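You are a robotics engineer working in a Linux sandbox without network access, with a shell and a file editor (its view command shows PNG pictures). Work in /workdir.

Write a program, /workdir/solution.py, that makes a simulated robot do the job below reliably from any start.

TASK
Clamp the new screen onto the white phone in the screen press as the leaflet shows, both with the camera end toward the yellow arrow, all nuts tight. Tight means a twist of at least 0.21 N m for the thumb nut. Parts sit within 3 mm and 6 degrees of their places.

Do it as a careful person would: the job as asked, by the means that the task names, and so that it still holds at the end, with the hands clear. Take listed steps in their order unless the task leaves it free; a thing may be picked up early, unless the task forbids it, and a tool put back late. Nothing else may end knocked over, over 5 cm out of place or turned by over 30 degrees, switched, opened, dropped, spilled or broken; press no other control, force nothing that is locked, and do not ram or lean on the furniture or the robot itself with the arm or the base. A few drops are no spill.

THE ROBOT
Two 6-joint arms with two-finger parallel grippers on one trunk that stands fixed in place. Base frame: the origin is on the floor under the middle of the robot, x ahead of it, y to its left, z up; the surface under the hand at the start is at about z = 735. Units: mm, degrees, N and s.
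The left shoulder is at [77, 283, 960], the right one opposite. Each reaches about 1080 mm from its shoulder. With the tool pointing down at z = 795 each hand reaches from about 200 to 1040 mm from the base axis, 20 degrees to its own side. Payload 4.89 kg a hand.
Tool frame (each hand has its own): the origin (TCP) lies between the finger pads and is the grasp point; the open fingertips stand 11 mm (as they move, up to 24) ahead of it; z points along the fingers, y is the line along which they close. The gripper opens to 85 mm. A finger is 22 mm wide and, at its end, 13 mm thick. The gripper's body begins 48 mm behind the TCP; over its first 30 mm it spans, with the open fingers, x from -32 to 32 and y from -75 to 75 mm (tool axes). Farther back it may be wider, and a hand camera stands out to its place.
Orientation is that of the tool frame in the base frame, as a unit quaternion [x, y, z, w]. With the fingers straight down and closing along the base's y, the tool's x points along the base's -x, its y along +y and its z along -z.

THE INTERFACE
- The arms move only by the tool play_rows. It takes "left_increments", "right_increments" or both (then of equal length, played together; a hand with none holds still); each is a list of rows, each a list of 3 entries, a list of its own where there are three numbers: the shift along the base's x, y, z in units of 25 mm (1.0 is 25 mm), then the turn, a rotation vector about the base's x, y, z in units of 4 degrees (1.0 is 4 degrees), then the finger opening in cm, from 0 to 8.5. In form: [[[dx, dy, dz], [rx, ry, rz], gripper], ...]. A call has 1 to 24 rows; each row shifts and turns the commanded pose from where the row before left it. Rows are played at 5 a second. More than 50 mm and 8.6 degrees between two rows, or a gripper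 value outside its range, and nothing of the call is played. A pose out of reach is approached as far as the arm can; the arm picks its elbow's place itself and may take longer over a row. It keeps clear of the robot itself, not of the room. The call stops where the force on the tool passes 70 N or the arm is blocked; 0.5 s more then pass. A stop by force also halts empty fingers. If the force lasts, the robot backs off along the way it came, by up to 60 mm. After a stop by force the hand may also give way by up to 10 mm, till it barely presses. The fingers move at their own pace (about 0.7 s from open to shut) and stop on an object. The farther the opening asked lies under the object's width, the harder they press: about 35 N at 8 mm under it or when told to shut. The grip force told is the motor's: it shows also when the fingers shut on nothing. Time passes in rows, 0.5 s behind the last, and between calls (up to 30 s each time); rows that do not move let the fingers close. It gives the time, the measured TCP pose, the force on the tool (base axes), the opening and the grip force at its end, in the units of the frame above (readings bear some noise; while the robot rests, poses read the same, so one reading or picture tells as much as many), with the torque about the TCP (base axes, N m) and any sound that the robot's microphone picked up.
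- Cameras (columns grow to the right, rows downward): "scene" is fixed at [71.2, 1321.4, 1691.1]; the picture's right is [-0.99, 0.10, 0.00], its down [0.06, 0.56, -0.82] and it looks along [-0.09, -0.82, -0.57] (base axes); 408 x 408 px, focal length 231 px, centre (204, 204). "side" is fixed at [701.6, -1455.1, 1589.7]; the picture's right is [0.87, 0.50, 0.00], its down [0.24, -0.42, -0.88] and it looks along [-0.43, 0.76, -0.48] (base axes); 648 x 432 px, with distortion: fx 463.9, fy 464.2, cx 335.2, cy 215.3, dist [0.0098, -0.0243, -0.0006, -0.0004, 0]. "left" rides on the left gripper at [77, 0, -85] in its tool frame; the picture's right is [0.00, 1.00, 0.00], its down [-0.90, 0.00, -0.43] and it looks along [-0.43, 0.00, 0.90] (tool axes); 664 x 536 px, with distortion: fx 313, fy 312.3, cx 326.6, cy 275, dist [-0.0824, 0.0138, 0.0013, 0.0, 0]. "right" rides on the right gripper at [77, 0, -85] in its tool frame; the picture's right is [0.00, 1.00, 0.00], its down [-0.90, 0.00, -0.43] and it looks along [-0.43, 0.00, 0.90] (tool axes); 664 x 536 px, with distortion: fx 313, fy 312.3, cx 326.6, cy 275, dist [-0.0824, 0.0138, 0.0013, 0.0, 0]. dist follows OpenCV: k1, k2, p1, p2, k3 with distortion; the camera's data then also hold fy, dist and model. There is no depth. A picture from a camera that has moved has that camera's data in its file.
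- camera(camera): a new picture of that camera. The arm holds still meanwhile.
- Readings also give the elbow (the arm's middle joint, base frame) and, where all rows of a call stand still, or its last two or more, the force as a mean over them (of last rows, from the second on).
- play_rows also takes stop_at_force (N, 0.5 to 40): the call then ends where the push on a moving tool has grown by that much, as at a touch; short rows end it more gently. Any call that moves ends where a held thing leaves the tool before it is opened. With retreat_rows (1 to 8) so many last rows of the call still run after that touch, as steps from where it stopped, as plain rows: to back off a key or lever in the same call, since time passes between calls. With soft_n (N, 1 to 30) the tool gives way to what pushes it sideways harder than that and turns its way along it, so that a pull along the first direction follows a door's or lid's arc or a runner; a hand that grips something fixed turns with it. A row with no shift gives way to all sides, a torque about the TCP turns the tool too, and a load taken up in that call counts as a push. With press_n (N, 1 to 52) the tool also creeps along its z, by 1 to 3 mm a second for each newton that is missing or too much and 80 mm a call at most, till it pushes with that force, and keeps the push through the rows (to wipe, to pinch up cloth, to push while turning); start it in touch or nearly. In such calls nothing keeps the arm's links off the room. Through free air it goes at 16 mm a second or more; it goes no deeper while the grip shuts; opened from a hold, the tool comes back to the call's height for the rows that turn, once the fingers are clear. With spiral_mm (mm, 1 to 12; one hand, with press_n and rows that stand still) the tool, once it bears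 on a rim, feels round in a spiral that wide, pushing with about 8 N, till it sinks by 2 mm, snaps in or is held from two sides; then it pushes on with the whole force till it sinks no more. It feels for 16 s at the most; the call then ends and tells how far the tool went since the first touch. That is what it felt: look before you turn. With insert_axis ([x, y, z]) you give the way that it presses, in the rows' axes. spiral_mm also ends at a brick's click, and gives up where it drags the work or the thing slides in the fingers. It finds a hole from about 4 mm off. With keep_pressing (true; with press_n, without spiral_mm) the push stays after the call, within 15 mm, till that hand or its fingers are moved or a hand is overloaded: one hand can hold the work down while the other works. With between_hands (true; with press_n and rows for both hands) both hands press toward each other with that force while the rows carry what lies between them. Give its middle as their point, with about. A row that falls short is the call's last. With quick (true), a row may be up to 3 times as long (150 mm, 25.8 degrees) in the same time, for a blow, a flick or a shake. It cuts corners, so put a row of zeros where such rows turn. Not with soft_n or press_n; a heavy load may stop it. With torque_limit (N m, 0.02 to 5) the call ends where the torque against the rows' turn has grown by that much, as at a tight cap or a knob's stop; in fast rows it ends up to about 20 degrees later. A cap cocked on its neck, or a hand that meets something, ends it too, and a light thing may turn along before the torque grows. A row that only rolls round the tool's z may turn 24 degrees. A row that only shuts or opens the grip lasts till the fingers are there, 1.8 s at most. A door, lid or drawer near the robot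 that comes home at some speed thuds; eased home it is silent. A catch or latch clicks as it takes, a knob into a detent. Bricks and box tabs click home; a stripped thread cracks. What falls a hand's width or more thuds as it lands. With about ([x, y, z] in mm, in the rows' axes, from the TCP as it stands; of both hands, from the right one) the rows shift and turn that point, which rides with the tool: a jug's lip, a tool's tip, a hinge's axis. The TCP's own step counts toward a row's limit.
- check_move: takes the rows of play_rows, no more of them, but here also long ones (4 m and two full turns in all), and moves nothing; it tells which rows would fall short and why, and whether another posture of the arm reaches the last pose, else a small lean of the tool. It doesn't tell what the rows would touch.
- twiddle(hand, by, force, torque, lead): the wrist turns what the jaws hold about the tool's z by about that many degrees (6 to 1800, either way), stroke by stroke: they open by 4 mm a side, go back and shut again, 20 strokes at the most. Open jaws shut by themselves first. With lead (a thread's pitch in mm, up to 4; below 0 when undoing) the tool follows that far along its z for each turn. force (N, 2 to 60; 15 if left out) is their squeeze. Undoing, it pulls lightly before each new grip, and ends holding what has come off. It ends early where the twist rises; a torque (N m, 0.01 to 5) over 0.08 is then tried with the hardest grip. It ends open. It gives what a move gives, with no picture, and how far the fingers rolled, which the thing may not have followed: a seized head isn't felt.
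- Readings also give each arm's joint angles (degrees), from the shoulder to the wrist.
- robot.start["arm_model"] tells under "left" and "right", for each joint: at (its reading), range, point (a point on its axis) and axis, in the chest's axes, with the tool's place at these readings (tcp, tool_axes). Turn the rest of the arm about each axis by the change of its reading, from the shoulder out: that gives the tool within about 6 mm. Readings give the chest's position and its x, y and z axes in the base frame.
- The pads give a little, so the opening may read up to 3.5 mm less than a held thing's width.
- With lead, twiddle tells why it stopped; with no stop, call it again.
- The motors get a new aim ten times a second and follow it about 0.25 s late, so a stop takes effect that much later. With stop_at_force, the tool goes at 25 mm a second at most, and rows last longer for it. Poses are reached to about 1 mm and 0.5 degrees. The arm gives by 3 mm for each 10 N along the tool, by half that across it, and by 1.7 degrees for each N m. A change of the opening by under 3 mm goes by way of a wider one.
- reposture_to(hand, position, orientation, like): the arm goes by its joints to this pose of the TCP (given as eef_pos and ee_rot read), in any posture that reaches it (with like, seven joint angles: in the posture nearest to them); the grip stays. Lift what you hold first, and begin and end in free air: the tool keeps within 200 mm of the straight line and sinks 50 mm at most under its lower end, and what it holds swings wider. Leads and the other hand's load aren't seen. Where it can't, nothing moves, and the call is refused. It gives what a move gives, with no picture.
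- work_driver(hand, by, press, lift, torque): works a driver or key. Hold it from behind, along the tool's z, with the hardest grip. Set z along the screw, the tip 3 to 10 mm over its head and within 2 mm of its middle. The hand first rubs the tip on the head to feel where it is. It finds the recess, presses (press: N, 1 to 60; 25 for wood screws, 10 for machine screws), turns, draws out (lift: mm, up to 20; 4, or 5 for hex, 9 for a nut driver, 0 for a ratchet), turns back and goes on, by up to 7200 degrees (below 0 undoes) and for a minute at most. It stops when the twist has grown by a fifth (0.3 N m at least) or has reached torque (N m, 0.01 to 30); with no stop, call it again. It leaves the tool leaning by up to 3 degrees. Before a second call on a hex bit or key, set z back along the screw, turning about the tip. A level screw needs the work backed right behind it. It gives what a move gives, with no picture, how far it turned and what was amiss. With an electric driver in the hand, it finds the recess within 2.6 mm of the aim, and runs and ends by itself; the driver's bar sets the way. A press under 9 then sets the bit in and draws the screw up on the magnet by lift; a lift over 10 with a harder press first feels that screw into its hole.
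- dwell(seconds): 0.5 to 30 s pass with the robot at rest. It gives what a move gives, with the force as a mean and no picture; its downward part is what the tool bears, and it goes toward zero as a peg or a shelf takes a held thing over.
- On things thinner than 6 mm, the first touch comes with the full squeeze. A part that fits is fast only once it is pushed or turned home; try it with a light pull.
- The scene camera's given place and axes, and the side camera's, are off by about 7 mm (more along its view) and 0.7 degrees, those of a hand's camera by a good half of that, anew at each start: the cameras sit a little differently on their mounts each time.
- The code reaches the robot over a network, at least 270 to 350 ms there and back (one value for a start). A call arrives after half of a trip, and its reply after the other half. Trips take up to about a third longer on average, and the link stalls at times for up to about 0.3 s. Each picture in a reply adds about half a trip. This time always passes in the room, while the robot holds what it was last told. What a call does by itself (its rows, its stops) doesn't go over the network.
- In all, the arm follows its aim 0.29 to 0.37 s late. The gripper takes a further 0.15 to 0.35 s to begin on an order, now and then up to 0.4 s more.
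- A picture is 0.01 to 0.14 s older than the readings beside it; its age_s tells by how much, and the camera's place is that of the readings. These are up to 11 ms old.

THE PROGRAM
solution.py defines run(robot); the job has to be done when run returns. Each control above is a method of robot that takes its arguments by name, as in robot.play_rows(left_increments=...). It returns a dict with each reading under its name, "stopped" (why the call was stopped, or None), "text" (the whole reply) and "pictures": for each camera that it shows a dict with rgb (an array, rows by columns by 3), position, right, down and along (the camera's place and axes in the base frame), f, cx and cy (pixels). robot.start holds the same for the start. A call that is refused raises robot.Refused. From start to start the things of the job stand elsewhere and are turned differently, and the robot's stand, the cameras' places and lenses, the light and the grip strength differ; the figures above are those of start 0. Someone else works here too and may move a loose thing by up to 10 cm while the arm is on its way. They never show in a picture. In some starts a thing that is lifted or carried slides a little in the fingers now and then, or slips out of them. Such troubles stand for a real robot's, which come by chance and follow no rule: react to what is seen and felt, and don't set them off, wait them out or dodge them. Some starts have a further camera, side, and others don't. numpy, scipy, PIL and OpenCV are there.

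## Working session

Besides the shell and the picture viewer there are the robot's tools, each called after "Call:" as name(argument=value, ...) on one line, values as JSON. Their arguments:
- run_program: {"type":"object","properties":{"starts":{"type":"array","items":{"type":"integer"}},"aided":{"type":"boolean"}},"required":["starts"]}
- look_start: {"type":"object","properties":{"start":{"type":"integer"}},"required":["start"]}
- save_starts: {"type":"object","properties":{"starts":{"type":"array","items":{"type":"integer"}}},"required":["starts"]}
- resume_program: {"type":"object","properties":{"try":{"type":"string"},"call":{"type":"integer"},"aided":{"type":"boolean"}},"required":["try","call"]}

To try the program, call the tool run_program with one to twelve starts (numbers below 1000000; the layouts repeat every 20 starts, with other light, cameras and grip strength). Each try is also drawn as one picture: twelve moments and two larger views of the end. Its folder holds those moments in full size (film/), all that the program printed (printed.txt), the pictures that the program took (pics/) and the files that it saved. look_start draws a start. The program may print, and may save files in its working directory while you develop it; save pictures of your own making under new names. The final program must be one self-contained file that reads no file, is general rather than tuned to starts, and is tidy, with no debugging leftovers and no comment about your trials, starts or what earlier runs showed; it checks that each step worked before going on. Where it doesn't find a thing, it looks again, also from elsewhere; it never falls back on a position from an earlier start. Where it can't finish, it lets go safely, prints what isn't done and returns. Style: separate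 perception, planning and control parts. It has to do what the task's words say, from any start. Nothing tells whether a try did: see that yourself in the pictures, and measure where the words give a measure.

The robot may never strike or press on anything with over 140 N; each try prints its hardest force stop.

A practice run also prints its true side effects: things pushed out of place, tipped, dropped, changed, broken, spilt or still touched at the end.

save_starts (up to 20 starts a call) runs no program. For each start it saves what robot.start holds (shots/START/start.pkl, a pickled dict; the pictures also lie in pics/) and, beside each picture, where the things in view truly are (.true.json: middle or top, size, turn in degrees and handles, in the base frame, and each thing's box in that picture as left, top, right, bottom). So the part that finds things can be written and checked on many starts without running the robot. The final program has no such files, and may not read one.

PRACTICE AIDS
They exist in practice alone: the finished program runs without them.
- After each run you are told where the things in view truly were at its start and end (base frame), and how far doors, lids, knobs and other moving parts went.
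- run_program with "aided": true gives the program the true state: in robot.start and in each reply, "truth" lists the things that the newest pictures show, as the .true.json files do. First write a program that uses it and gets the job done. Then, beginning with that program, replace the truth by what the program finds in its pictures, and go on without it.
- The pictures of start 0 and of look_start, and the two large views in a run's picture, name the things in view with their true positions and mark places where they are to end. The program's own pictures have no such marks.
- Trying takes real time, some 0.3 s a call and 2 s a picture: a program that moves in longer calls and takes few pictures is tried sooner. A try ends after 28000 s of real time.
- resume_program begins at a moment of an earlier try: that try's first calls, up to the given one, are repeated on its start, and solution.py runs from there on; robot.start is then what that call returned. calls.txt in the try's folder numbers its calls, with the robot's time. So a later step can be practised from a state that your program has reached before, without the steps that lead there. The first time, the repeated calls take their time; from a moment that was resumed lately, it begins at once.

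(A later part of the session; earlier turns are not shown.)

```bash
cd /workdir; cat dev/src/00*.py dev/src/10_geometry.py dev/src/20_things.py dev/src/30_view.py
```

```text
import functools
import itertools

import cv2
import numpy as np
from scipy.spatial.transform import Rotation

# =============================================================================
# Geometry (millimetres and degrees throughout)
# =============================================================================

UP = np.array([0.0, 0.0, 1.0])
POINTING_DOWN = np.diag([-1.0, 1.0, -1.0])
HALF_TURN = (0, 0, 0, 0, 0, 180)


def turn(rotation_vector):
    return Rotation.from_rotvec(rotation_vector, degrees=True).as_matrix()


def turn_vector(matrix):
    return Rotation.from_matrix(matrix).as_rotvec(degrees=True)


def wrap(angle, period=360.0):
    return (angle + period / 2) % period - period / 2


def downward(yaw, pitch=0.0):
    """Tool axes with the fingers down and the camera looking toward the heading `yaw`."""
    return turn([0, 0, yaw]) @ turn([0, pitch, 0]) @ POINTING_DOWN


class Pose:
    """A rigid placement: axes R and origin p."""

    def __init__(self, R=None, p=(0, 0, 0)):
        self.R = np.eye(3) if R is None else np.array(R, float)
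        self.p = np.array(p, float)

    @classmethod
    def level(cls, x, y, z, yaw=0.0):
        return cls(turn([0, 0, yaw]), (x, y, z))

    def __matmul__(self, other):
        return Pose(self.R @ other.R, self.apply(other.p))

    def apply(self, points):
        return np.asarray(points, float) @ self.R.T + self.p

    def inverse(self):
        return Pose(self.R.T, -self.R.T @ self.p)

    def shifted(self, shift):
        return Pose(self.R, self.p + shift)

    def at_height(self, z):
        return Pose(self.R, (self.p[0], self.p[1], z))

    def raised(self, height):
        return self.shifted(height * UP)

    def advanced(self, distance):
        """Shifted along its own z."""
        return self.shifted(distance * self.R[:, 2])

    def levelled(self):
        return Pose.level(*self.p, self.yaw)

    def nudged(self, step):
        """Shifted along and turned about its own axes."""
        return self @ Pose(turn(step[3:]), step[:3])

    def gap_to(self, other):
        """Distance and angle to another pose."""
        return np.linalg.norm(other.p - self.p), np.linalg.norm(turn_vector(self.R.T @ other.R))

    @property
    def yaw(self):
        return np.degrees(np.arctan2(self.R[1, 0], self.R[0, 0]))

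    @property
    def heading(self):
        """Of a tool that points down: where its camera looks."""
        return wrap(self.yaw + 180)

    @property
    def tilt(self):
        return np.degrees(np.arccos(min(1.0, abs(self.R[2, 2]))))


def rounded_box(length, width, radius, centre=(0.0, 0.0)):
    """Anticlockwise outline of a rectangle with round corners."""
    corners = []
    for k, (sx, sy) in enumerate([(1, 1), (-1, 1), (-1, -1), (1, -1)]):
        angles = np.radians(90 * k + np.linspace(0, 90, 5 if radius else 1))
        middle = [sx * (length / 2 - radius), sy * (width / 2 - radius)]
        corners.append(middle + radius * np.c_[np.cos(angles), np.sin(angles)])
    return np.vstack(corners) + centre


def circle(radius, centre=(0.0, 0.0), sides=24):
    angles = (np.arange(sides) + 0.5) * 2 * np.pi / sides
    return radius / np.cos(np.pi / sides) * np.c_[np.cos(angles), np.sin(angles)] + centre


def lifted(outline, z):
    return np.c_[outline, np.full(len(outline), float(z))]


def lookup(cells, layer):
    """A raster's values at (column, row) places; beyond the raster those of its border."""
    columns = np.clip(np.rint(cells[..., 0]).astype(int), 0, layer.shape[1] - 1)
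    return layer[np.clip(np.rint(cells[..., 1]).astype(int), 0, layer.shape[0] - 1), columns]


# =============================================================================
# What the things and the gripper look like
#
# A thing's frame has its origin in the middle of its top face, z up and x along
# its length: toward the camera end of phone and screen, toward the press's arrow.
# =============================================================================

ALWAYS, WALL_HIDDEN, WALL_SEEN = 0, -1, 1
BRIGHTER, EITHER, DARKER = 1, 0, -1
HOLE = "hole"


def edge_points(outline, z=0.0, inside=EITHER, when=ALWAYS, spacing=3.0, closed=True):
    """Rows of (point, outward normal, brightness inside, when it shows) along an outline."""
    outline = np.asarray(outline, float)
    ends = np.roll(outline, -1, axis=0) if closed else outline[1:]
    rows = []
    for a, b in zip(outline, ends):
        length = np.linalg.norm(b - a)
        along = (b - a) / length
        count = max(1, int(length / spacing))
        for share in (np.arange(count) + 0.5) / count:
            rows.append([*(a + share * (b - a)), z, along[1], -along[0], 0.0, inside, when])
    return np.array(rows)


def patch(x0, x1, y0, y1):
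    return rounded_box(x1 - x0, y1 - y0, 0, ((x0 + x1) / 2, (y0 + y1) / 2))


def within(outline, points):
    """How deep each point lies inside a convex anticlockwise outline; below 0 is outside."""
    sides = np.roll(outline, -1, axis=0) - outline
    inward = sides[:, ::-1] * [-1, 1] / np.linalg.norm(sides, axis=1, keepdims=True)
    return ((points[..., None, :2] - outline) * inward).sum(-1).min(-1)


def colour_patches(paint):
    """Sample points, colour and weight for each painted area; a weight below 0 marks
    where the rim's colour must not show: in the holes and in a ring around the thing."""
    outline, rim = paint[0]
    half = outline.max(0) + 8
    step = np.sqrt(half.prod()) / 24
    points = np.array(list(itertools.product(*[np.arange(-h, h, step) for h in half])))
    depths = [within(area, points) for area, _ in paint]
    areas = [np.all([depths[k] > 1.5] + [depth < -1.5 for depth in depths[k + 1:]], axis=0) for k in range(len(paint))]
    holes = [area for area, (_, colour) in zip(areas, paint) if colour == HOLE]
    patches = [(area, colour, 1.0) for area, (_, colour) in zip(areas, paint) if colour not in (None, HOLE)]
    patches += [(np.any(holes, axis=0), rim, -1.0)] if holes else []
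    patches += [((depths[0] < -3.5) & (depths[0] > -7), rim, -0.4 if holes else -1.0)]
    shuffle = np.random.default_rng(0).permutation
    return [(shuffle(points[area])[:60], colour, weight) for area, colour, weight in patches]


class Shape:
    """An upright prism under its top face."""

    def __init__(self, outline, height):
        self.outline, self.height = outline, height
        self.length, self.width = np.ptp(outline, axis=0)

    def body(self, pose, margin=0.0):
        """Corner points of its volume, those of the top face first."""
        outline = self.outline * (1 + 2 * margin / np.array([self.length, self.width]))
        return pose.apply(np.vstack([lifted(outline, 0), lifted(outline, -self.height)]))


class Kind(Shape):
    """Shape and looks of one kind of thing; `paint` lists (outline, colour) from the bottom up."""

    def __init__(self, name, height, paint, edges, symmetry, count=1):
        super().__init__(paint[0][0], height)
        self.name, self.count = name, count
        self.patches = colour_patches(paint)
        self.edges = np.vstack(edges)
        self.symmetry = symmetry        # the turn after which it looks the same
        self.is_round = symmetry < 90


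STUD, STUDS = Shape(circle(4, sides=8), 61.0), [(36, 46), (-36, -46), (36, -46), (-36, 46)]
GUIDE, GUIDES = Shape(rounded_box(14, 15, 0), 23.0), [(x, y) for x in (59.6, -59.6) for y in (26.1, -26.1)]
RIB, RIBS = Shape(rounded_box(4, 34, 0), 7.0), [(x, y) for x in (69.5, 136.5) for y in (-180, -90, 0, 90, 180)]
THREAD_PITCH, THREAD_ENTRY = 1.25, 5.75      # a nut meets the thread that far above its seat
SCREEN_MARKS = np.array([(52, 14.3), (52, 14.3), (52, -4), (52, 0), (52, 4)])

_slab = rounded_box(124, 58, 8)
_board, _battery = patch(38.7, 55.2, -23, 23), patch(-38, 29.4, -5, 20.3)
_glass = patch(-44.7, 44.7, -24.8, 24.8)
_bar = rounded_box(113.4, 19.8, 4)
_bar_holes = [circle(4.5, (x, 0), 32) for x in (46, -46)]
_nut, _ring, _bore = circle(13.15, sides=10) @ turn([0, 0, 18])[:2, :2].T, circle(9.5), circle(4.5, sides=20)
_base, _mat = rounded_box(169.4, 129.4, 8), rounded_box(374, 494, 0)
_arrow = np.array([[68.85, -11.35], [83.3, 0], [68.85, 11.35]])
_guides = [np.array([[66.6, 19], [66.6, 33.6], [52.5, 33.6]])[::sx * sy] * (sx, sy)
           for sx in (1, -1) for sy in (1, -1)]

BED = Kind("red bed", 5, [(_slab, "red")], [edge_points(_slab)], 180)
PHONE = Kind("phone", 6, [(_slab, "pale"), (_board, "green"), (_battery, "grey")],
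             [edge_points(_slab, 0, BRIGHTER), edge_points(_battery, 0, DARKER),
              edge_points(_board, 0, DARKER)], 360)
SCREEN = Kind("screen", 2, [(_slab, "pale"), (_glass, "glass")],
              [edge_points(_slab), edge_points(_glass, 0, DARKER)], 360)
PAD = Kind("yellow pad", 5, [(_slab, "yellow")], [edge_points(_slab)], 180)
PLATE = Kind("pressure plate", 10, [(_slab, "pale"), (_glass, "pale"), (_battery, "pale")],
             [edge_points(_slab, 0, BRIGHTER)], 180)
BAR = Kind("cross bar", 8, [(_bar, "orange")] + [(hole, HOLE) for hole in _bar_holes],
           [edge_points(_bar)] + [edge_points(hole) for hole in _bar_holes], 180, 2)
BUFFER = Kind("buffer", 12, [(_ring, "rubber"), (_bore, HOLE)],
              [edge_points(_ring, 0, EITHER, WALL_HIDDEN), edge_points(_ring, 0, BRIGHTER, WALL_SEEN),
               edge_points(_ring, -12, EITHER, WALL_SEEN), edge_points(_bore, 0, DARKER)], 15, 4)
NUT = Kind("thumb nut", 14, [(_nut, "brass"), (_bore, HOLE)],
           [edge_points(_nut, spacing=2), edge_points(_bore, 0, DARKER)], 36, 4)
PRESS = Kind("press", 14, [(_base, "grey"), (rounded_box(136, 72, 8), None), (_arrow, "yellow")],
             [edge_points(_base, 0, EITHER, WALL_HIDDEN, 4), edge_points(_arrow, 0, BRIGHTER)]
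             + [edge_points(guide, GUIDE.height, BRIGHTER, closed=False) for guide in _guides]
             + [edge_points(circle(3.07, stud, 14), STUD.height, BRIGHTER, WALL_HIDDEN) for stud in STUDS], 360)
MAT = Kind("mat", 2, [(_mat, None)],
           [edge_points(_mat, spacing=12)]
           + [edge_points(RIB.outline + rib, RIB.height, BRIGHTER) for rib in RIBS], 360)
LAYERS = [BED, PHONE, SCREEN, PAD, PLATE]
PARTS = LAYERS + [BAR, BUFFER, NUT]


class Thing:
    """One thing of a kind at a pose; `quality` tells how well the pictures bear that out."""

    def __init__(self, kind, pose, quality=1.0):
        self.kind, self.pose, self.quality = kind, pose, quality

    def body(self, margin=0.0):
        return self.kind.body(self.pose, margin)

    def footprint(self, margin=0.0):
        return self.body(margin)[:len(self.kind.outline), :2]

    def top_at(self, points):
        """The height of its top face's plane over the given places."""
        normal = self.pose.R[:, 2]
        return self.pose.p[2] - (points[..., :2] - self.pose.p[:2]) @ normal[:2] / normal[2]

    def overlap(self, other, margin=0.0):
        """Area and middle of the part of the table that both of them stand over."""
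        area, corners = cv2.intersectConvexConvex(self.footprint(margin).astype(np.float32),
                                                  other.footprint().astype(np.float32))
        return area, corners.reshape(-1, 2).mean(0) if area > 0 else None


FULL_OPENING = 85.0
CAMERA_PLACE = np.array([77.0, 0.0, -85.0])     # in the tool frame
CLEAR_SIGHT = np.array([-0.25, 0.0, 0.968])     # toward the middle of what the fingers leave of the picture


def tip_reach(opening):
    """How far the fingertips stand ahead of the TCP; they swing on an arc."""
    return 24.5 - 0.96 * (57 - np.sqrt(57 ** 2 - (opening / 2 - 5.1) ** 2))


def hand_sections(opening):
    """The hand as convex blocks in the tool frame, each a list of (half x, y from, y to, z)."""
    y, tip = opening / 2, tip_reach(opening)
    finger = [[(11, y, y + 7, tip), (11, y, y + 7, tip - 39)],
              [(8, y + 6, y + 13, tip - 3), (13, y + 5, y + 18, tip - 39)],
              [(13, y + 2, y + 18, tip - 39), (10, y + 2, y + 38, tip - 53), (20, 4, 30, -60)],
              [(13, y + 22, max(y + 41, 70), tip - 54), (15, 35, 78, -75)]]
    blocks = [[(x, side * a, side * b, z) for x, a, b, z in block] for block in finger for side in (1, -1)]
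    return blocks + [[(13, -38, 38, -48), (32, -40, 40, -62), (38, -45, 45, -80)]]


def hand_blocks(opening):
    """Corner points of each block of the hand."""
    return [np.array([(sx * x, y, z) for x, a, b, z in block for sx in (1, -1) for y in (a, b)], float)
            for block in hand_sections(opening)]


def hand_points(opening):
    """Points that fill the hand and its camera, to test them against the surroundings."""
    def span(a, b, step):
        return np.linspace(a, b, int(abs(b - a) / step) + 2)

    points = list(itertools.product(span(55, 105, 12), span(-25, 25, 12), [-75]))
    for block in hand_sections(opening):
        for lower, upper in zip(np.array(block), np.array(block[1:])):
            for share in np.linspace(0, 1, 4):
                x, a, b, z = lower + share * (upper - lower)
                points += itertools.product(span(-x, x, 7), span(a, b, 7), [z])
    return np.array(points)


@functools.lru_cache(maxsize=None)
def swept_by_hand(width, opening):
    """The points of the hand both open and closed on a width, with the fingertips at z = 0."""
    return np.vstack([hand_points(w) - tip_reach(w) * UP for w in (opening, width + 2)])


# =============================================================================
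# Perception: cameras and model fitting
# =============================================================================

class Mount:
    """How a hand camera really sits: a lever from the TCP and a twist, in its reported axes."""

    SPREAD = np.array([4.0, 4.0, 7.0, 0.4, 0.4, 0.4])

    def __init__(self, picture, tool):
        axes = reported_axes(picture)
        self.nominal = np.r_[axes.T @ (np.array(picture["position"]) - tool.p), 0, 0, 0]
        self.values = self.nominal.copy()
        self.calibrated = False


def reported_axes(picture):
    u, _, vt = np.linalg.svd(np.array([picture["right"], picture["down"], picture["along"]]).T)
    return u @ vt


class View:
    """One picture with the geometry that belongs to it; a fixed camera has no tool."""

    def __init__(self, picture, tool=None, opening=None, mount=None):
        self.image = np.asarray(picture["rgb"])[..., :3].astype(np.float32)
        self.focal = np.array([picture["f"], picture.get("fy", picture["f"])])
        self.centre = np.array([picture["cx"], picture["cy"]])
        self.distortion = np.array(picture.get("dist", np.zeros(5)), float)
        self.axes, self.tool = reported_axes(picture), tool or Pose()
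        self.mount = mount or Mount(picture, self.tool)
        self.colours = {}
        self.free = np.zeros(self.image.shape[:2], np.uint8)
        self.free[3:-3, 3:-3] = 1
        if tool:
            self.free = self.without([tool.apply(block) for block in hand_blocks(opening)], 5)

    def camera(self, values=None):
        values = self.mount.values if values is None else values
        return Pose(self.axes @ turn(values[3:]), self.tool.p + self.axes @ values[:3])

    def project(self, points, camera=None):
        """Pixels of base-frame points; points out of sight land far outside the picture."""
        local = (camera or self.camera()).inverse().apply(points)
        depth = np.maximum(local[..., 2], 1.0)
        x, y = local[..., 0] / depth, local[..., 1] / depth
        k1, k2, p1, p2, k3 = self.distortion
        r2 = np.minimum(x * x + y * y, 3.0)
        gain = 1 + r2 * (k1 + r2 * (k2 + r2 * k3))
        u = x * gain + 2 * p1 * x * y + p2 * (r2 + 2 * x * x)
        v = y * gain + 2 * p2 * x * y + p1 * (r2 + 2 * y * y)
        return np.clip(np.stack([u, v], -1) * self.focal + self.centre, -4000, 4000)

    def without(self, bodies, margin=2):
        """The mask of usable pixels, less those that the given convex bodies cover."""
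        if not len(bodies):
            return self.free
        covered = np.zeros_like(self.free)
        for body in bodies:
            between = (body[:, None] + body[None]).reshape(-1, 3) / 2
            cv2.fillConvexPoly(covered, cv2.convexHull(self.project(between).round().astype(np.int32)), 1)
        return self.free & (1 - cv2.dilate(covered, np.ones((2 * margin + 1,) * 2, np.uint8)))

    def sample(self, pixels, method=cv2.INTER_LINEAR):
        pixels = pixels.astype(np.float32)
        return cv2.remap(self.image, pixels[..., 0], pixels[..., 1], method)

    def shows(self, pixels, mask=None):
        mask = self.free if mask is None else mask
        return lookup(pixels, mask) > 0

    def nearest_edges(self, pixels, normals, inside, reach):
        """Offset along each normal to the best colour edge, and that edge's strength."""
        steps = np.arange(-reach - 1, reach + 1.01, 0.5)
        line = pixels[:, None] + steps[None, :, None] * normals[:, None]
        across = 0.7 * (normals[:, ::-1] * [1, -1])[:, None]
        profile = sum(self.sample(line + k * across, method=cv2.INTER_CUBIC) for k in (-1, 0, 1)) / 3
        change = profile[:, 2:] - profile[:, :-2]
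        strength = np.linalg.norm(change, axis=2) * (change.sum(2) * inside[:, None] <= 0)
        before, here, after = strength[:, :-2], strength[:, 1:-1], strength[:, 2:]
        steps = steps[2:-2]
        merit = np.where((here >= before) & (here > after), here * np.exp(-(steps / reach) ** 2), 0)
        best = (np.arange(len(pixels)), merit.argmax(1))
        bend = np.minimum(before[best] - 2 * here[best] + after[best], -1e-6)
        offset = steps[best[1]] + np.clip(0.25 * (before[best] - after[best]) / bend, -0.25, 0.25)
        return offset, np.where(merit[best] > 0, here[best], 0)


class Match:
    """The edge points of a thing paired with the edges that one view shows."""

    MIN_STRENGTH = 9.0

    def __init__(self, kind, pose, view, mask, reach):
        camera = view.camera()
        points, outward = pose.apply(kind.edges[:, :3]), kind.edges[:, 3:6] @ pose.R.T
        pixels = view.project(points, camera)
        along = view.project(points + 0.1 * np.cross(pose.R[:, 2], outward), camera) - pixels
        normals = along[:, ::-1] * [-1, 1] / (np.linalg.norm(along, axis=1, keepdims=True) + 1e-9)
        facing = ((camera.p - points) * outward).sum(1)
        expected = view.shows(pixels, mask) & (facing * kind.edges[:, 7] >= 0)
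        offset, strength = view.nearest_edges(pixels, normals, kind.edges[:, 6], reach)
        found = expected & (strength > self.MIN_STRENGTH)
        self.view, self.expected, self.found = view, expected, found
        self.points, self.normals = kind.edges[found, :3], normals[found]
        self.targets = (pixels + offset[:, None] * normals)[found]

    def errors(self, pose, mount_values=None):
        pixels = self.view.project(pose.apply(self.points), self.view.camera(mount_values))
        return ((pixels - self.targets) * self.normals).sum(1)

    def agreeing(self, pose):
        """For each edge point, whether the view shows an edge just there."""
        close = self.found.copy()
        close[self.found] = np.abs(self.errors(pose)) < 0.9
        return close


WIDE, NARROW = (7, 5, 3, 2, 1.5, 1.5), (3, 2, 1.5, 1.5)
LOOSE = (20, 20, 8, 10, 10, 20)
LEVEL = (20, 20, 0.01, 0.01, 0.01, 20)
UPRIGHT = (20, 20, 10, 0.01, 0.01, 20)
NEARLY_LEVEL = (20, 20, 0.2, 1, 1, 20)
STEADY = (1.5, 1.5, 0.1, 0.1, 0.1, 1.5)
SEATED = (1, 1, 0.5, 0.3, 0.3, 2)
ON_THREAD = (0.3, 0.3, 5, 1, 1, 20)


def fit_pose(kind, guess, views, spread=LOOSE, reaches=WIDE, hidden_by=(), mount=None):
    """Refine a pose on the edges in the views; `spread` is how far each of its six
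    coordinates may be off. With `mount`, that camera is calibrated along with it.
    The quality of the resulting thing is the share of its edges that the views show."""
    masks = [view.without(hidden_by) for view in views]
    weight = 1 / np.r_[spread, Mount.SPREAD if mount else []]
    state = np.r_[np.zeros(6), mount.values - mount.nominal if mount else []]

    def errors(matches, x):
        pose = guess.nudged(x[:6])
        return np.concatenate([m.errors(pose, mount.nominal + x[6:] if mount else None) for m in matches])

    for reach in reaches:
        matches = [Match(kind, guess.nudged(state[:6]), view, mask, reach) for view, mask in zip(views, masks)]
        error = errors(matches, state)
        slope = np.array([errors(matches, state + 0.01 * unit) - error for unit in np.eye(len(state))]).T / 0.01
        step = np.zeros(len(state))
        for scale in (1.0, 0.6, 0.4, 0.3, 0.25):
            trust = 1 / (1 + ((error + slope @ step) / (scale * reach)) ** 2)
            step = -np.linalg.solve((slope.T * trust) @ slope + np.diag(weight ** 2),
                                    (slope.T * trust) @ error + weight ** 2 * state)
        state = state + step
        if mount:
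            mount.values = mount.nominal + state[6:]
    pose = guess.nudged(state[:6])
    agreeing, expected = np.sum([(m.agreeing(pose).sum(), m.expected.sum()) for m in matches], axis=0)
    return Thing(kind, pose, agreeing / max(expected, 12))cat: 'dev/src/00*.py': No such file or directory
```

```bash
cd /workdir; cat dev/src/40_find.py dev/src/45_bench.py
```

```text
# =============================================================================
# Perception: finding the mat and the things on it
# =============================================================================

class Grid:
    """A level grid of points, to lay pictures out as seen from above."""

    def __init__(self, frame, size, step):
        self.frame, self.step = frame, step
        self.half = np.ceil(np.array(size) / 2 / step).astype(int)
        xs, ys = np.meshgrid(*[np.arange(-n, n + 1) * step for n in self.half])
        self.points = frame.apply(np.stack([xs, ys, np.zeros_like(xs)], -1))
        self.shape = xs.shape

    def cells(self, points):
        """Column and row of base-frame points."""
        return (points[..., :2] - self.frame.p[:2]) @ self.frame.R[:2, :2] / self.step + self.half

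    def cover(self, outline):
        mask = np.zeros(self.shape, np.uint8)
        cv2.fillConvexPoly(mask, cv2.convexHull((self.cells(outline) * 16).round().astype(np.int32)), 1, shift=4)
        return mask > 0

    def disc(self, radius):
        return cv2.getStructuringElement(cv2.MORPH_ELLIPSE, (2 * int(round(radius / self.step)) + 1,) * 2)

    def without_specks(self, mask, radius):
        return cv2.morphologyEx(mask.astype(np.uint8), cv2.MORPH_OPEN, self.disc(radius)) > 0


MIN_QUALITY = 0.6       # under this, a sighting is not believed
MAT_COLOUR = np.array([84.0, 140.0, 194.0])
ANY_HUE = (-60, 300)
COLOURS = {  # ranges of hue, saturation and value, once the light is evened out on the mat
    "blue": [(195, 232, 0.3, 1, 0.12, 9)],
    "wood": [(12, 45, 0.25, 0.8, 0.25, 9)],
    "red": [(-14, 12, 0.35, 1, 0.45, 9)],
    "orange": [(10, 34, 0.4, 1, 0.6, 9)],
    "yellow": [(37, 85, 0.2, 1, 0.5, 9)],
    "green": [(90, 170, 0.15, 1, 0.3, 9)],
    "brass": [(35, 100, 0.2, 1, 0.55, 9), (*ANY_HUE, 0, 0.25, 0.72, 9)],
    "pale": [(*ANY_HUE, 0, 0.27, 0.6, 9)],
    "grey": [(*ANY_HUE, 0, 0.3, 0.2, 0.62)],
    "rubber": [(*ANY_HUE, 0, 0.35, 0.2, 0.45)],
    "glass": [(*ANY_HUE, 0, 0.4, 0, 0.8)]}


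def hue_saturation_value(image):
    smooth = cv2.GaussianBlur(image.astype(np.float32), (0, 0), 0.6)
    hue, saturation, value = cv2.split(cv2.cvtColor(smooth / 255, cv2.COLOR_RGB2HSV))
    return np.dstack([(hue + 60) % 360 - 60, saturation, value])


def in_range(channels, limits):
    return cv2.inRange(channels, limits[::2], limits[1::2]) > 0


def mat_pixels(view):
    return in_range(hue_saturation_value(view.image), (198, 228, 0.47, 1, 0.15, 9)) & (view.free > 0)


def colour_mask(view, colour):
    """The pixels of a view that have the named colour."""
    if not view.colours:
        mat = mat_pixels(view)
        gain = MAT_COLOUR / np.median(view.image[mat], axis=0) if mat.sum() > 2000 else 1.0
        channels = hue_saturation_value(view.image * gain)
        for name, ranges in COLOURS.items():
            view.colours[name] = np.any([in_range(channels, limits) for limits in ranges], axis=0)
    return view.colours[colour]


def find_mat(views, level):
    """The rough pose of the blue mat, or None."""
    grid = Grid(Pose(p=(600, 0, level)), (1200, 2000), 4.0)
    blue = np.any([lookup(view.project(grid.points), mat_pixels(view)) for view in views], axis=0)
    blue = cv2.morphologyEx(grid.without_specks(blue, 4).astype(np.uint8), cv2.MORPH_CLOSE, grid.disc(30))
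    _, labels, stats, _ = cv2.connectedComponentsWithStats(blue)
    areas = stats[1:, cv2.CC_STAT_AREA] * grid.step ** 2
    if not len(areas) or areas.max() < 150 ** 2:
        return None
    centre, size, yaw = cv2.minAreaRect(grid.points[labels == areas.argmax() + 1][:, :2].astype(np.float32))
    return Pose.level(*centre, level, wrap(yaw + 90 * (size[0] > size[1]), 180))


def fit_mat(guess, views, hidden_by):
    """The mat's exact pose, turned so that the model's ribs lie on the real ones."""
    fits = [fit_pose(MAT, pose, views, LEVEL, (5, 4) + NARROW, hidden_by)
            for pose in (guess, guess.nudged(HALF_TURN))]
    return max(fits, key=lambda fit: fit.quality).pose


class TopView:
    """What several views show on one level plane, as the share of each colour in each cell."""

    def __init__(self, views, frame, size):
        self.views, self.grid, self.maps = views, Grid(frame, size, 2.0), {}
        self.pixels = [view.project(self.grid.points) for view in views]
        self.weights = []
        for view, pixels in zip(views, self.pixels):
            ray = view.camera().p - self.grid.points
            steep = ray[..., 2] / np.linalg.norm(ray, axis=-1)
            self.weights.append(view.shows(pixels) * steep ** 6)
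        self.total = np.sum(self.weights, axis=0)

    def share(self, colour):
        if colour not in self.maps:
            votes = sum(weight * lookup(pixels, colour_mask(view, colour))
                        for view, pixels, weight in zip(self.views, self.pixels, self.weights))
            share = np.where(self.total > 0, votes / (self.total + 1e-9), 0.3).astype(np.float32)
            self.maps[colour] = cv2.GaussianBlur(share, (0, 0), 0.7)
        return self.maps[colour]

    def proposals(self, kind):
        """Poses at which the colours look like this kind of thing, best first."""
        grid, stride, border = self.grid, 1 if kind.width < 40 else 2, int(kind.length / 2)
        painted = np.max([self.share(colour) for _, colour, weight in kind.patches if weight > 0], axis=0)
        reach = max(1, int(kind.width / grid.step / 1.5)) | 1
        seeds = np.argwhere(cv2.blur(painted, (reach, reach))[::stride, ::stride] > 0.45)[:, ::-1] * stride
        strides = np.array([1, grid.shape[1] + 2 * border])
        places = (seeds + border) @ strides
        yaws = [0] if kind.is_round else np.arange(0, kind.symmetry, 5)
        scores = np.ones((len(yaws), len(seeds)), np.float32)
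        for points, colour, weight in kind.patches[::-1]:
            layer = np.pad(self.share(colour), border, constant_values=0.3).ravel()
            for row, yaw in zip(scores, yaws):
                alive = row > 0.45
                offsets = np.rint(points[:32] @ turn([0, 0, yaw])[:2, :2].T / grid.step).astype(int) @ strides
                share = layer[offsets[:, None] + places[alive]].mean(0).clip(0, 1)
                row[alive] *= (share if weight > 0 else 1 + weight * share) ** (1.5 / len(kind.patches))
        off_mat = -within(MAT.outline, (seeds - grid.half) * grid.step)
        scores = (scores > 0.45) * (scores + 0.1 * (off_mat < 25))
        while scores.any():
            best, seed = np.unravel_index(scores.argmax(), scores.shape)
            place = grid.points[seeds[seed, 1], seeds[seed, 0]]
            yield Pose.level(*place, grid.frame.yaw + yaws[best])
            apart = (seeds - seeds[seed]) * grid.step @ turn([0, 0, yaws[best]])[:2, :2]
            scores[:, (abs(apart) < (0.7 * kind.length, 0.7 * kind.width)).all(1)] = 0


def colour_score(kind, pose, views, hidden_by=()):
    """The share of sample points with the right colour, in the patch where it is lowest."""
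    masks, shares = [view.without(hidden_by) for view in views], []
    for points, colour, weight in kind.patches:
        hits = []
        for view, mask in zip(views, masks):
            pixels = view.project(pose.apply(lifted(points, 0)))
            hits.extend(lookup(pixels[view.shows(pixels, mask)], colour_mask(view, colour)))
        if len(hits) > 0.2 * len(points):
            shares.append(np.mean(hits) if weight > 0 else 1 + 0.7 * weight * np.mean(hits))
    return min(shares, default=0.0)


def share_in_sight(thing, view, mask=None):
    return view.shows(view.project(thing.pose.apply(thing.kind.edges[:, :3])), mask).mean()


def screen_faces_forward(pose, views):
    """Whether the screen's lens and slot are at the pose's +x end rather than at the other."""
    def darkness(end):
        contrast = []
        for view in views:
            marks, frame = (view.project(end.apply(lifted(SCREEN_MARKS + (dx, 0), 0))) for dx in (0, 5.5))
            if view.shows(marks).all() and view.shows(frame).all():
                dark, light = (view.sample(pixels[None])[0].mean() for pixels in (marks, frame))
                contrast.append(1 - dark / max(light, 1))
        return np.mean(contrast) if contrast else 0.15

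    return darkness(pose) >= darkness(pose.nudged(HALF_TURN))


def confirm(kind, guess, views, spread, reaches=WIDE, hidden_by=()):
    """The thing fitted from a guess, with a quality from its edges and its colours."""
    views = [view for view in views if share_in_sight(Thing(kind, guess), view) > 0.25]
    if not views:
        return Thing(kind, guess, 0.0)
    fit = fit_pose(kind, guess, views, spread, reaches, hidden_by)
    pose = fit.pose
    if kind is SCREEN and not screen_faces_forward(pose, views):
        pose = pose.nudged(HALF_TURN)
    return Thing(kind, pose, fit.quality * min(1.0, colour_score(kind, pose, views, hidden_by) / 0.7))


def confirm_loose(kind, guess, views, hidden_by):
    """As `confirm`, for a part that may lie aslant on something."""
    stereo = sum(share_in_sight(Thing(kind, guess), view) > 0.5 for view in views) > 1
    spread = LOOSE if stereo or kind in LAYERS else NEARLY_LEVEL
    best = confirm(kind, guess, views, spread, WIDE, hidden_by)
    if kind in LAYERS and 0.15 < best.quality < 0.88:
        level = best.pose.levelled()
        for roll, pitch in (12, 0), (-12, 0), (0, 9), (0, -9):
            other = confirm(kind, level.nudged([0, 0, 2, roll, pitch, 0]), views, spread, WIDE, hidden_by)
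            if other.quality > best.quality + 0.03:
                best = other
    return best


def follow(thing, views, hidden_by):
    """A known thing as new views show it; it keeps its height and slant unless it has moved."""
    steady = confirm(thing.kind, thing.pose, views, STEADY, NARROW, hidden_by)
    if steady.quality > 0.85:
        return steady
    moved = confirm_loose(thing.kind, thing.pose, views, hidden_by)
    if moved.quality > max(steady.quality + 0.05, MIN_QUALITY):
        return moved
    if steady.quality < MIN_QUALITY and colour_score(thing.kind, thing.pose, views, hidden_by) > 0.45:
        return Thing(thing.kind, thing.pose, MIN_QUALITY)
    return steady


def share_shown_over(thing, other, views):
    """How much of a thing's outline shows where it crosses another thing; None if out of sight."""
    crossing = within(other.footprint(), thing.pose.apply(thing.kind.edges[:, :3])) > 1.5
    matches = [Match(thing.kind, thing.pose, view, view.free, 1.5) for view in views]
    expected = sum(match.expected[crossing].sum() for match in matches)
    return sum(match.agreeing(thing.pose)[crossing].sum() for match in matches) / expected if expected > 3 else None


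def coincide(one, other):
    """Whether two sightings can only be one and the same thing."""
    if one.kind is not other.kind and not (one.kind in LAYERS and other.kind in LAYERS):
        return False
    shared = one.overlap(other)[0] / (one.kind.length * one.kind.width)
    return shared > (0.4 if one.kind is other.kind else 0.8)


class Bench:
    """What is known of the mat, the press, the parts in the press and the loose parts."""

    SEARCH_MARGIN = 80.0

    def __init__(self, mat):
        self.lay_mat(mat)
        self.press = None
        self.loose = []
        self.mounted = []       # posed in the press's frame
        self.views = []         # those of the last update
        self.failed_grasps = []         # pairs of a thing and a tool pose

    def lay_mat(self, mat):
        self.mat, self.level = mat, mat.p[2]
        self.grid = Grid(mat.raised(5), (MAT.length + 300, MAT.width + 300), 1.5)
        self.unexplained = np.zeros(self.grid.shape, bool)          # on the mat
        self.clutter = ~self.grid.cover(MAT.body(mat, 15))          # around it, where no bare table was seen

    def ribs(self):
        return [Thing(RIB, self.mat.nudged([x, y, RIB.height, 0, 0, 0])) for x, y in RIBS]

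    def on_press(self, shape, places):
        return [Thing(shape, self.press.nudged([x, y, shape.height, 0, 0, 0])) for x, y in places]

    def press_parts(self):
        return [Thing(PRESS, self.press)] + self.on_press(STUD, STUDS) + self.on_press(GUIDE, GUIDES)

    def stud_bodies(self):
        return [stud.body() for stud in self.on_press(STUD, STUDS)]

    def placed(self, seat):
        """A thing given in the press's frame, in the base frame."""
        return Thing(seat.kind, self.press @ seat.pose)

    def stack(self):
        return [self.placed(seat) for seat in self.mounted]

    def stack_bodies(self):
        return [thing.body(0.5) for thing in self.stack()]

    def of_kind(self, kind):
        return [thing for thing in self.loose if thing.kind is kind]

    def failures_at(self, thing):
        """The tool poses at which taking this thing went wrong."""
        return [tool for missed, tool in self.failed_grasps if missed.kind is thing.kind and coincide(missed, thing)]

    def top_view(self, views, height):
        size = np.array([MAT.length, MAT.width]) + 2 * self.SEARCH_MARGIN
        return TopView(views, self.mat.raised(height), size)

    def measure_press(self, views, hidden_by=()):
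        """Follow the press in new views; tells whether it stands where it was."""
        hidden_by = list(hidden_by) + self.stack_bodies()
        seen = confirm(PRESS, self.press, views, LEVEL, NARROW, hidden_by)
        if seen.quality < 0.7:
            seen = confirm(PRESS, self.press, views, LEVEL, (10,) + WIDE, hidden_by)
        if seen.quality > 0.5:
            self.press = seen.pose
        return seen.quality > 0.5

    def find_press(self, views):
        """Search the views for the press; tells whether it is there."""
        if self.press and self.measure_press(views):
            return True
        found = [confirm(PRESS, guess, views, LEVEL if self.mounted else UPRIGHT, (12, 9) + WIDE)
                 for guess in itertools.islice(self.top_view(views, PRESS.height).proposals(PRESS), 4)]
        best = max(found, key=lambda thing: thing.quality, default=None)
        if best is None or best.quality < 0.3:
            return False
        self.press = best.pose
        return True

    def calibrate(self, mount, views):
        """Fit a hand camera's mount and the press to each other; tells whether they agree."""
        tries, hidden_by = [], self.stack_bodies()
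        for depth in 0, 7, -7, 14, -14:
            mount.values = mount.nominal + [0, 0, depth, 0, 0, 0]
            guess = fit_pose(PRESS, self.press, views, UPRIGHT, (12, 9) + WIDE, hidden_by).pose
            tries.append((fit_pose(PRESS, guess, views, UPRIGHT, (14, 10) + WIDE, hidden_by, mount), mount.values))
            if tries[-1][0].quality > 0.92:
                break
        seen, mount.values = max(tries, key=lambda pair: pair[0].quality)
        self.press, mount.calibrated = seen.pose.levelled(), seen.quality > 0.8
        return mount.calibrated

    def measure_mat(self, views):
        """Place the mat exactly, level with the foot of the press."""
        guess = find_mat(views, self.press.p[2] - PRESS.height) or self.mat
        self.lay_mat(fit_mat(guess, views, [thing.body(1) for thing in self.press_parts() + self.loose]))

    def update(self, views, heights=()):
        """Find the loose parts in the views; those out of sight stay as they are known.
        `heights` above the mat are searched as well, for a part that fell on the press."""
        in_sight = [thing for thing in self.loose if any(self.in_sight(thing, view) for view in views)]
        unseen = [thing for thing in self.loose if thing not in in_sight]
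        found = [follow(thing, views, self.stud_bodies()) for thing in in_sight]
        for height in (None, *heights):
            top_view = self.top_view(views, height or 10.0)
            for kind in PARTS:
                found += self.search(kind, top_view, self.distinct(found, unseen) + self.stack(), not height)
        self.loose = [self.grounded(thing) for thing in self.distinct(found, unseen)]
        self.views = views
        self.mark_unexplained(views)

    def in_sight(self, thing, view):
        beside_press = thing.overlap(Thing(PRESS, self.press))[0] == 0
        blockers = [part.body() for part in self.press_parts() + self.stack()] if beside_press else []
        return share_in_sight(thing, view, view.without(blockers, 0)) > 0.7

    def search(self, kind, top_view, known, on_mat):
        """Sightings of a kind, beyond those that are clearly known, until there are enough."""
        def is_new(guess):
            on_press = within(Thing(PRESS, self.press).footprint(), guess.p) > 0
            return not (on_mat and on_press) and not any(coincide(Thing(kind, guess), thing) for thing in clear)

        clear, found = [thing for thing in known if thing.quality > 0.8], []
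        guesses = filter(is_new, top_view.proposals(kind))
        while sum(thing.kind is kind for thing in clear) < kind.count and len(found) < 3 * kind.count + 1:
            guess = next(guesses, None)
            if guess is None:
                break
            if on_mat and kind not in LAYERS:
                guess = guess.at_height(self.level + kind.height)
            found.append(confirm_loose(kind, guess, top_view.views, self.stud_bodies()))
            if found[-1].quality > 0.8 and not any(coincide(found[-1], thing) for thing in clear):
                clear.append(found[-1])
        return found

    def distinct(self, found, unseen):
        """The best sightings, with no thing twice and no more of a kind than there are."""
        kept, stack = [], self.stack()
        found = sorted((thing for thing in found if thing.quality >= MIN_QUALITY), key=lambda t: -t.quality)
        for thing in sorted(found + unseen, key=lambda t: t.quality < 0.75):
            rivals = kept + [part for part in stack if part.kind is thing.kind or thing.quality < 0.75]
            if sum(other.kind is thing.kind for other in rivals) < thing.kind.count and thing.pose.tilt < 50:
                if not any(coincide(thing, other) for other in rivals):
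                    kept.append(thing)
        return kept

    def grounded(self, thing):
        """The thing, raised if it was measured as sunk into the mat or the table."""
        floor = self.level - MAT.height * (within(MAT.body(self.mat)[:4, :2], thing.pose.p) < 0)
        return Thing(thing.kind, thing.pose.at_height(max(thing.pose.p[2], floor + thing.kind.height)), thing.quality)

    def mark_unexplained(self, views):
        """Note where the mat and the table are covered by something that is none of the known things."""
        grid, known = self.grid, [thing.body(1.5) for thing in self.loose + self.stack() + self.press_parts()]
        seen, blue, wood = np.zeros((3, *grid.shape), bool)
        for view in views:
            pixels = view.project(grid.points)
            shown = view.shows(pixels, view.without(known))
            seen |= shown
            blue |= shown & lookup(pixels, colour_mask(view, "blue"))
            wood |= shown & lookup(pixels, colour_mask(view, "wood"))
        vacant = ~np.any([grid.cover(body) for body in known], axis=0)
        strange = np.where(seen, ~blue, self.unexplained) & grid.cover(MAT.body(self.mat, -6))
        self.unexplained = grid.without_specks(strange & vacant, 1.5)
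        self.clutter = grid.without_specks(self.clutter & ~wood & vacant, 8)

    def lies_on(self, upper, lower):
        """Whether one thing rests on another: by whose outline shows there, else by their heights."""
        area, middle = lower.overlap(upper)
        if upper is lower or area < 2:
            return False
        shown = share_shown_over(upper, lower, self.views), share_shown_over(lower, upper, self.views)
        if None not in shown and abs(shown[0] - shown[1]) > 0.3:
            return shown[0] > shown[1]
        return upper.top_at(middle) > lower.top_at(middle)

    def covers(self, thing):
        return [other for other in self.loose if self.lies_on(other, thing)]

    def seen_in(self, seat, views):
        """The part that the views show in a seat, or None; a nut may stand anywhere on its stud."""
        kind, place = seat.kind, self.placed(seat).pose
        hidden_by = self.stud_bodies() + [guide.body() for guide in self.on_press(GUIDE, GUIDES) if kind in LAYERS]
        if kind is NUT:
            guesses = [place.nudged([0, 0, z, 0, 0, yaw]) for z in (0, 6, 12) for yaw in (0, 18)]
            spread, highest = ON_THREAD, 16.0
        else:
            guesses, spread, highest = [place], SEATED, 3.0
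        seen = max((confirm(kind, guess, views, spread, WIDE[1:], hidden_by) for guess in guesses),
                   key=lambda thing: thing.quality)
        offset = place.inverse() @ seen.pose
        in_line = kind.is_round or (abs(wrap(offset.yaw, kind.symmetry)) < 4 and offset.tilt < 4)
        in_place = np.linalg.norm(offset.p[:2]) < 2.5 and -4 < offset.p[2] < highest
        return seen if seen.quality > 0.5 and in_line and in_place else None

    def mount(self, seat):
        if seat not in self.mounted:
            self.mounted.append(seat)
        self.loose = [thing for thing in self.loose if not coincide(thing, self.placed(seat))]
```

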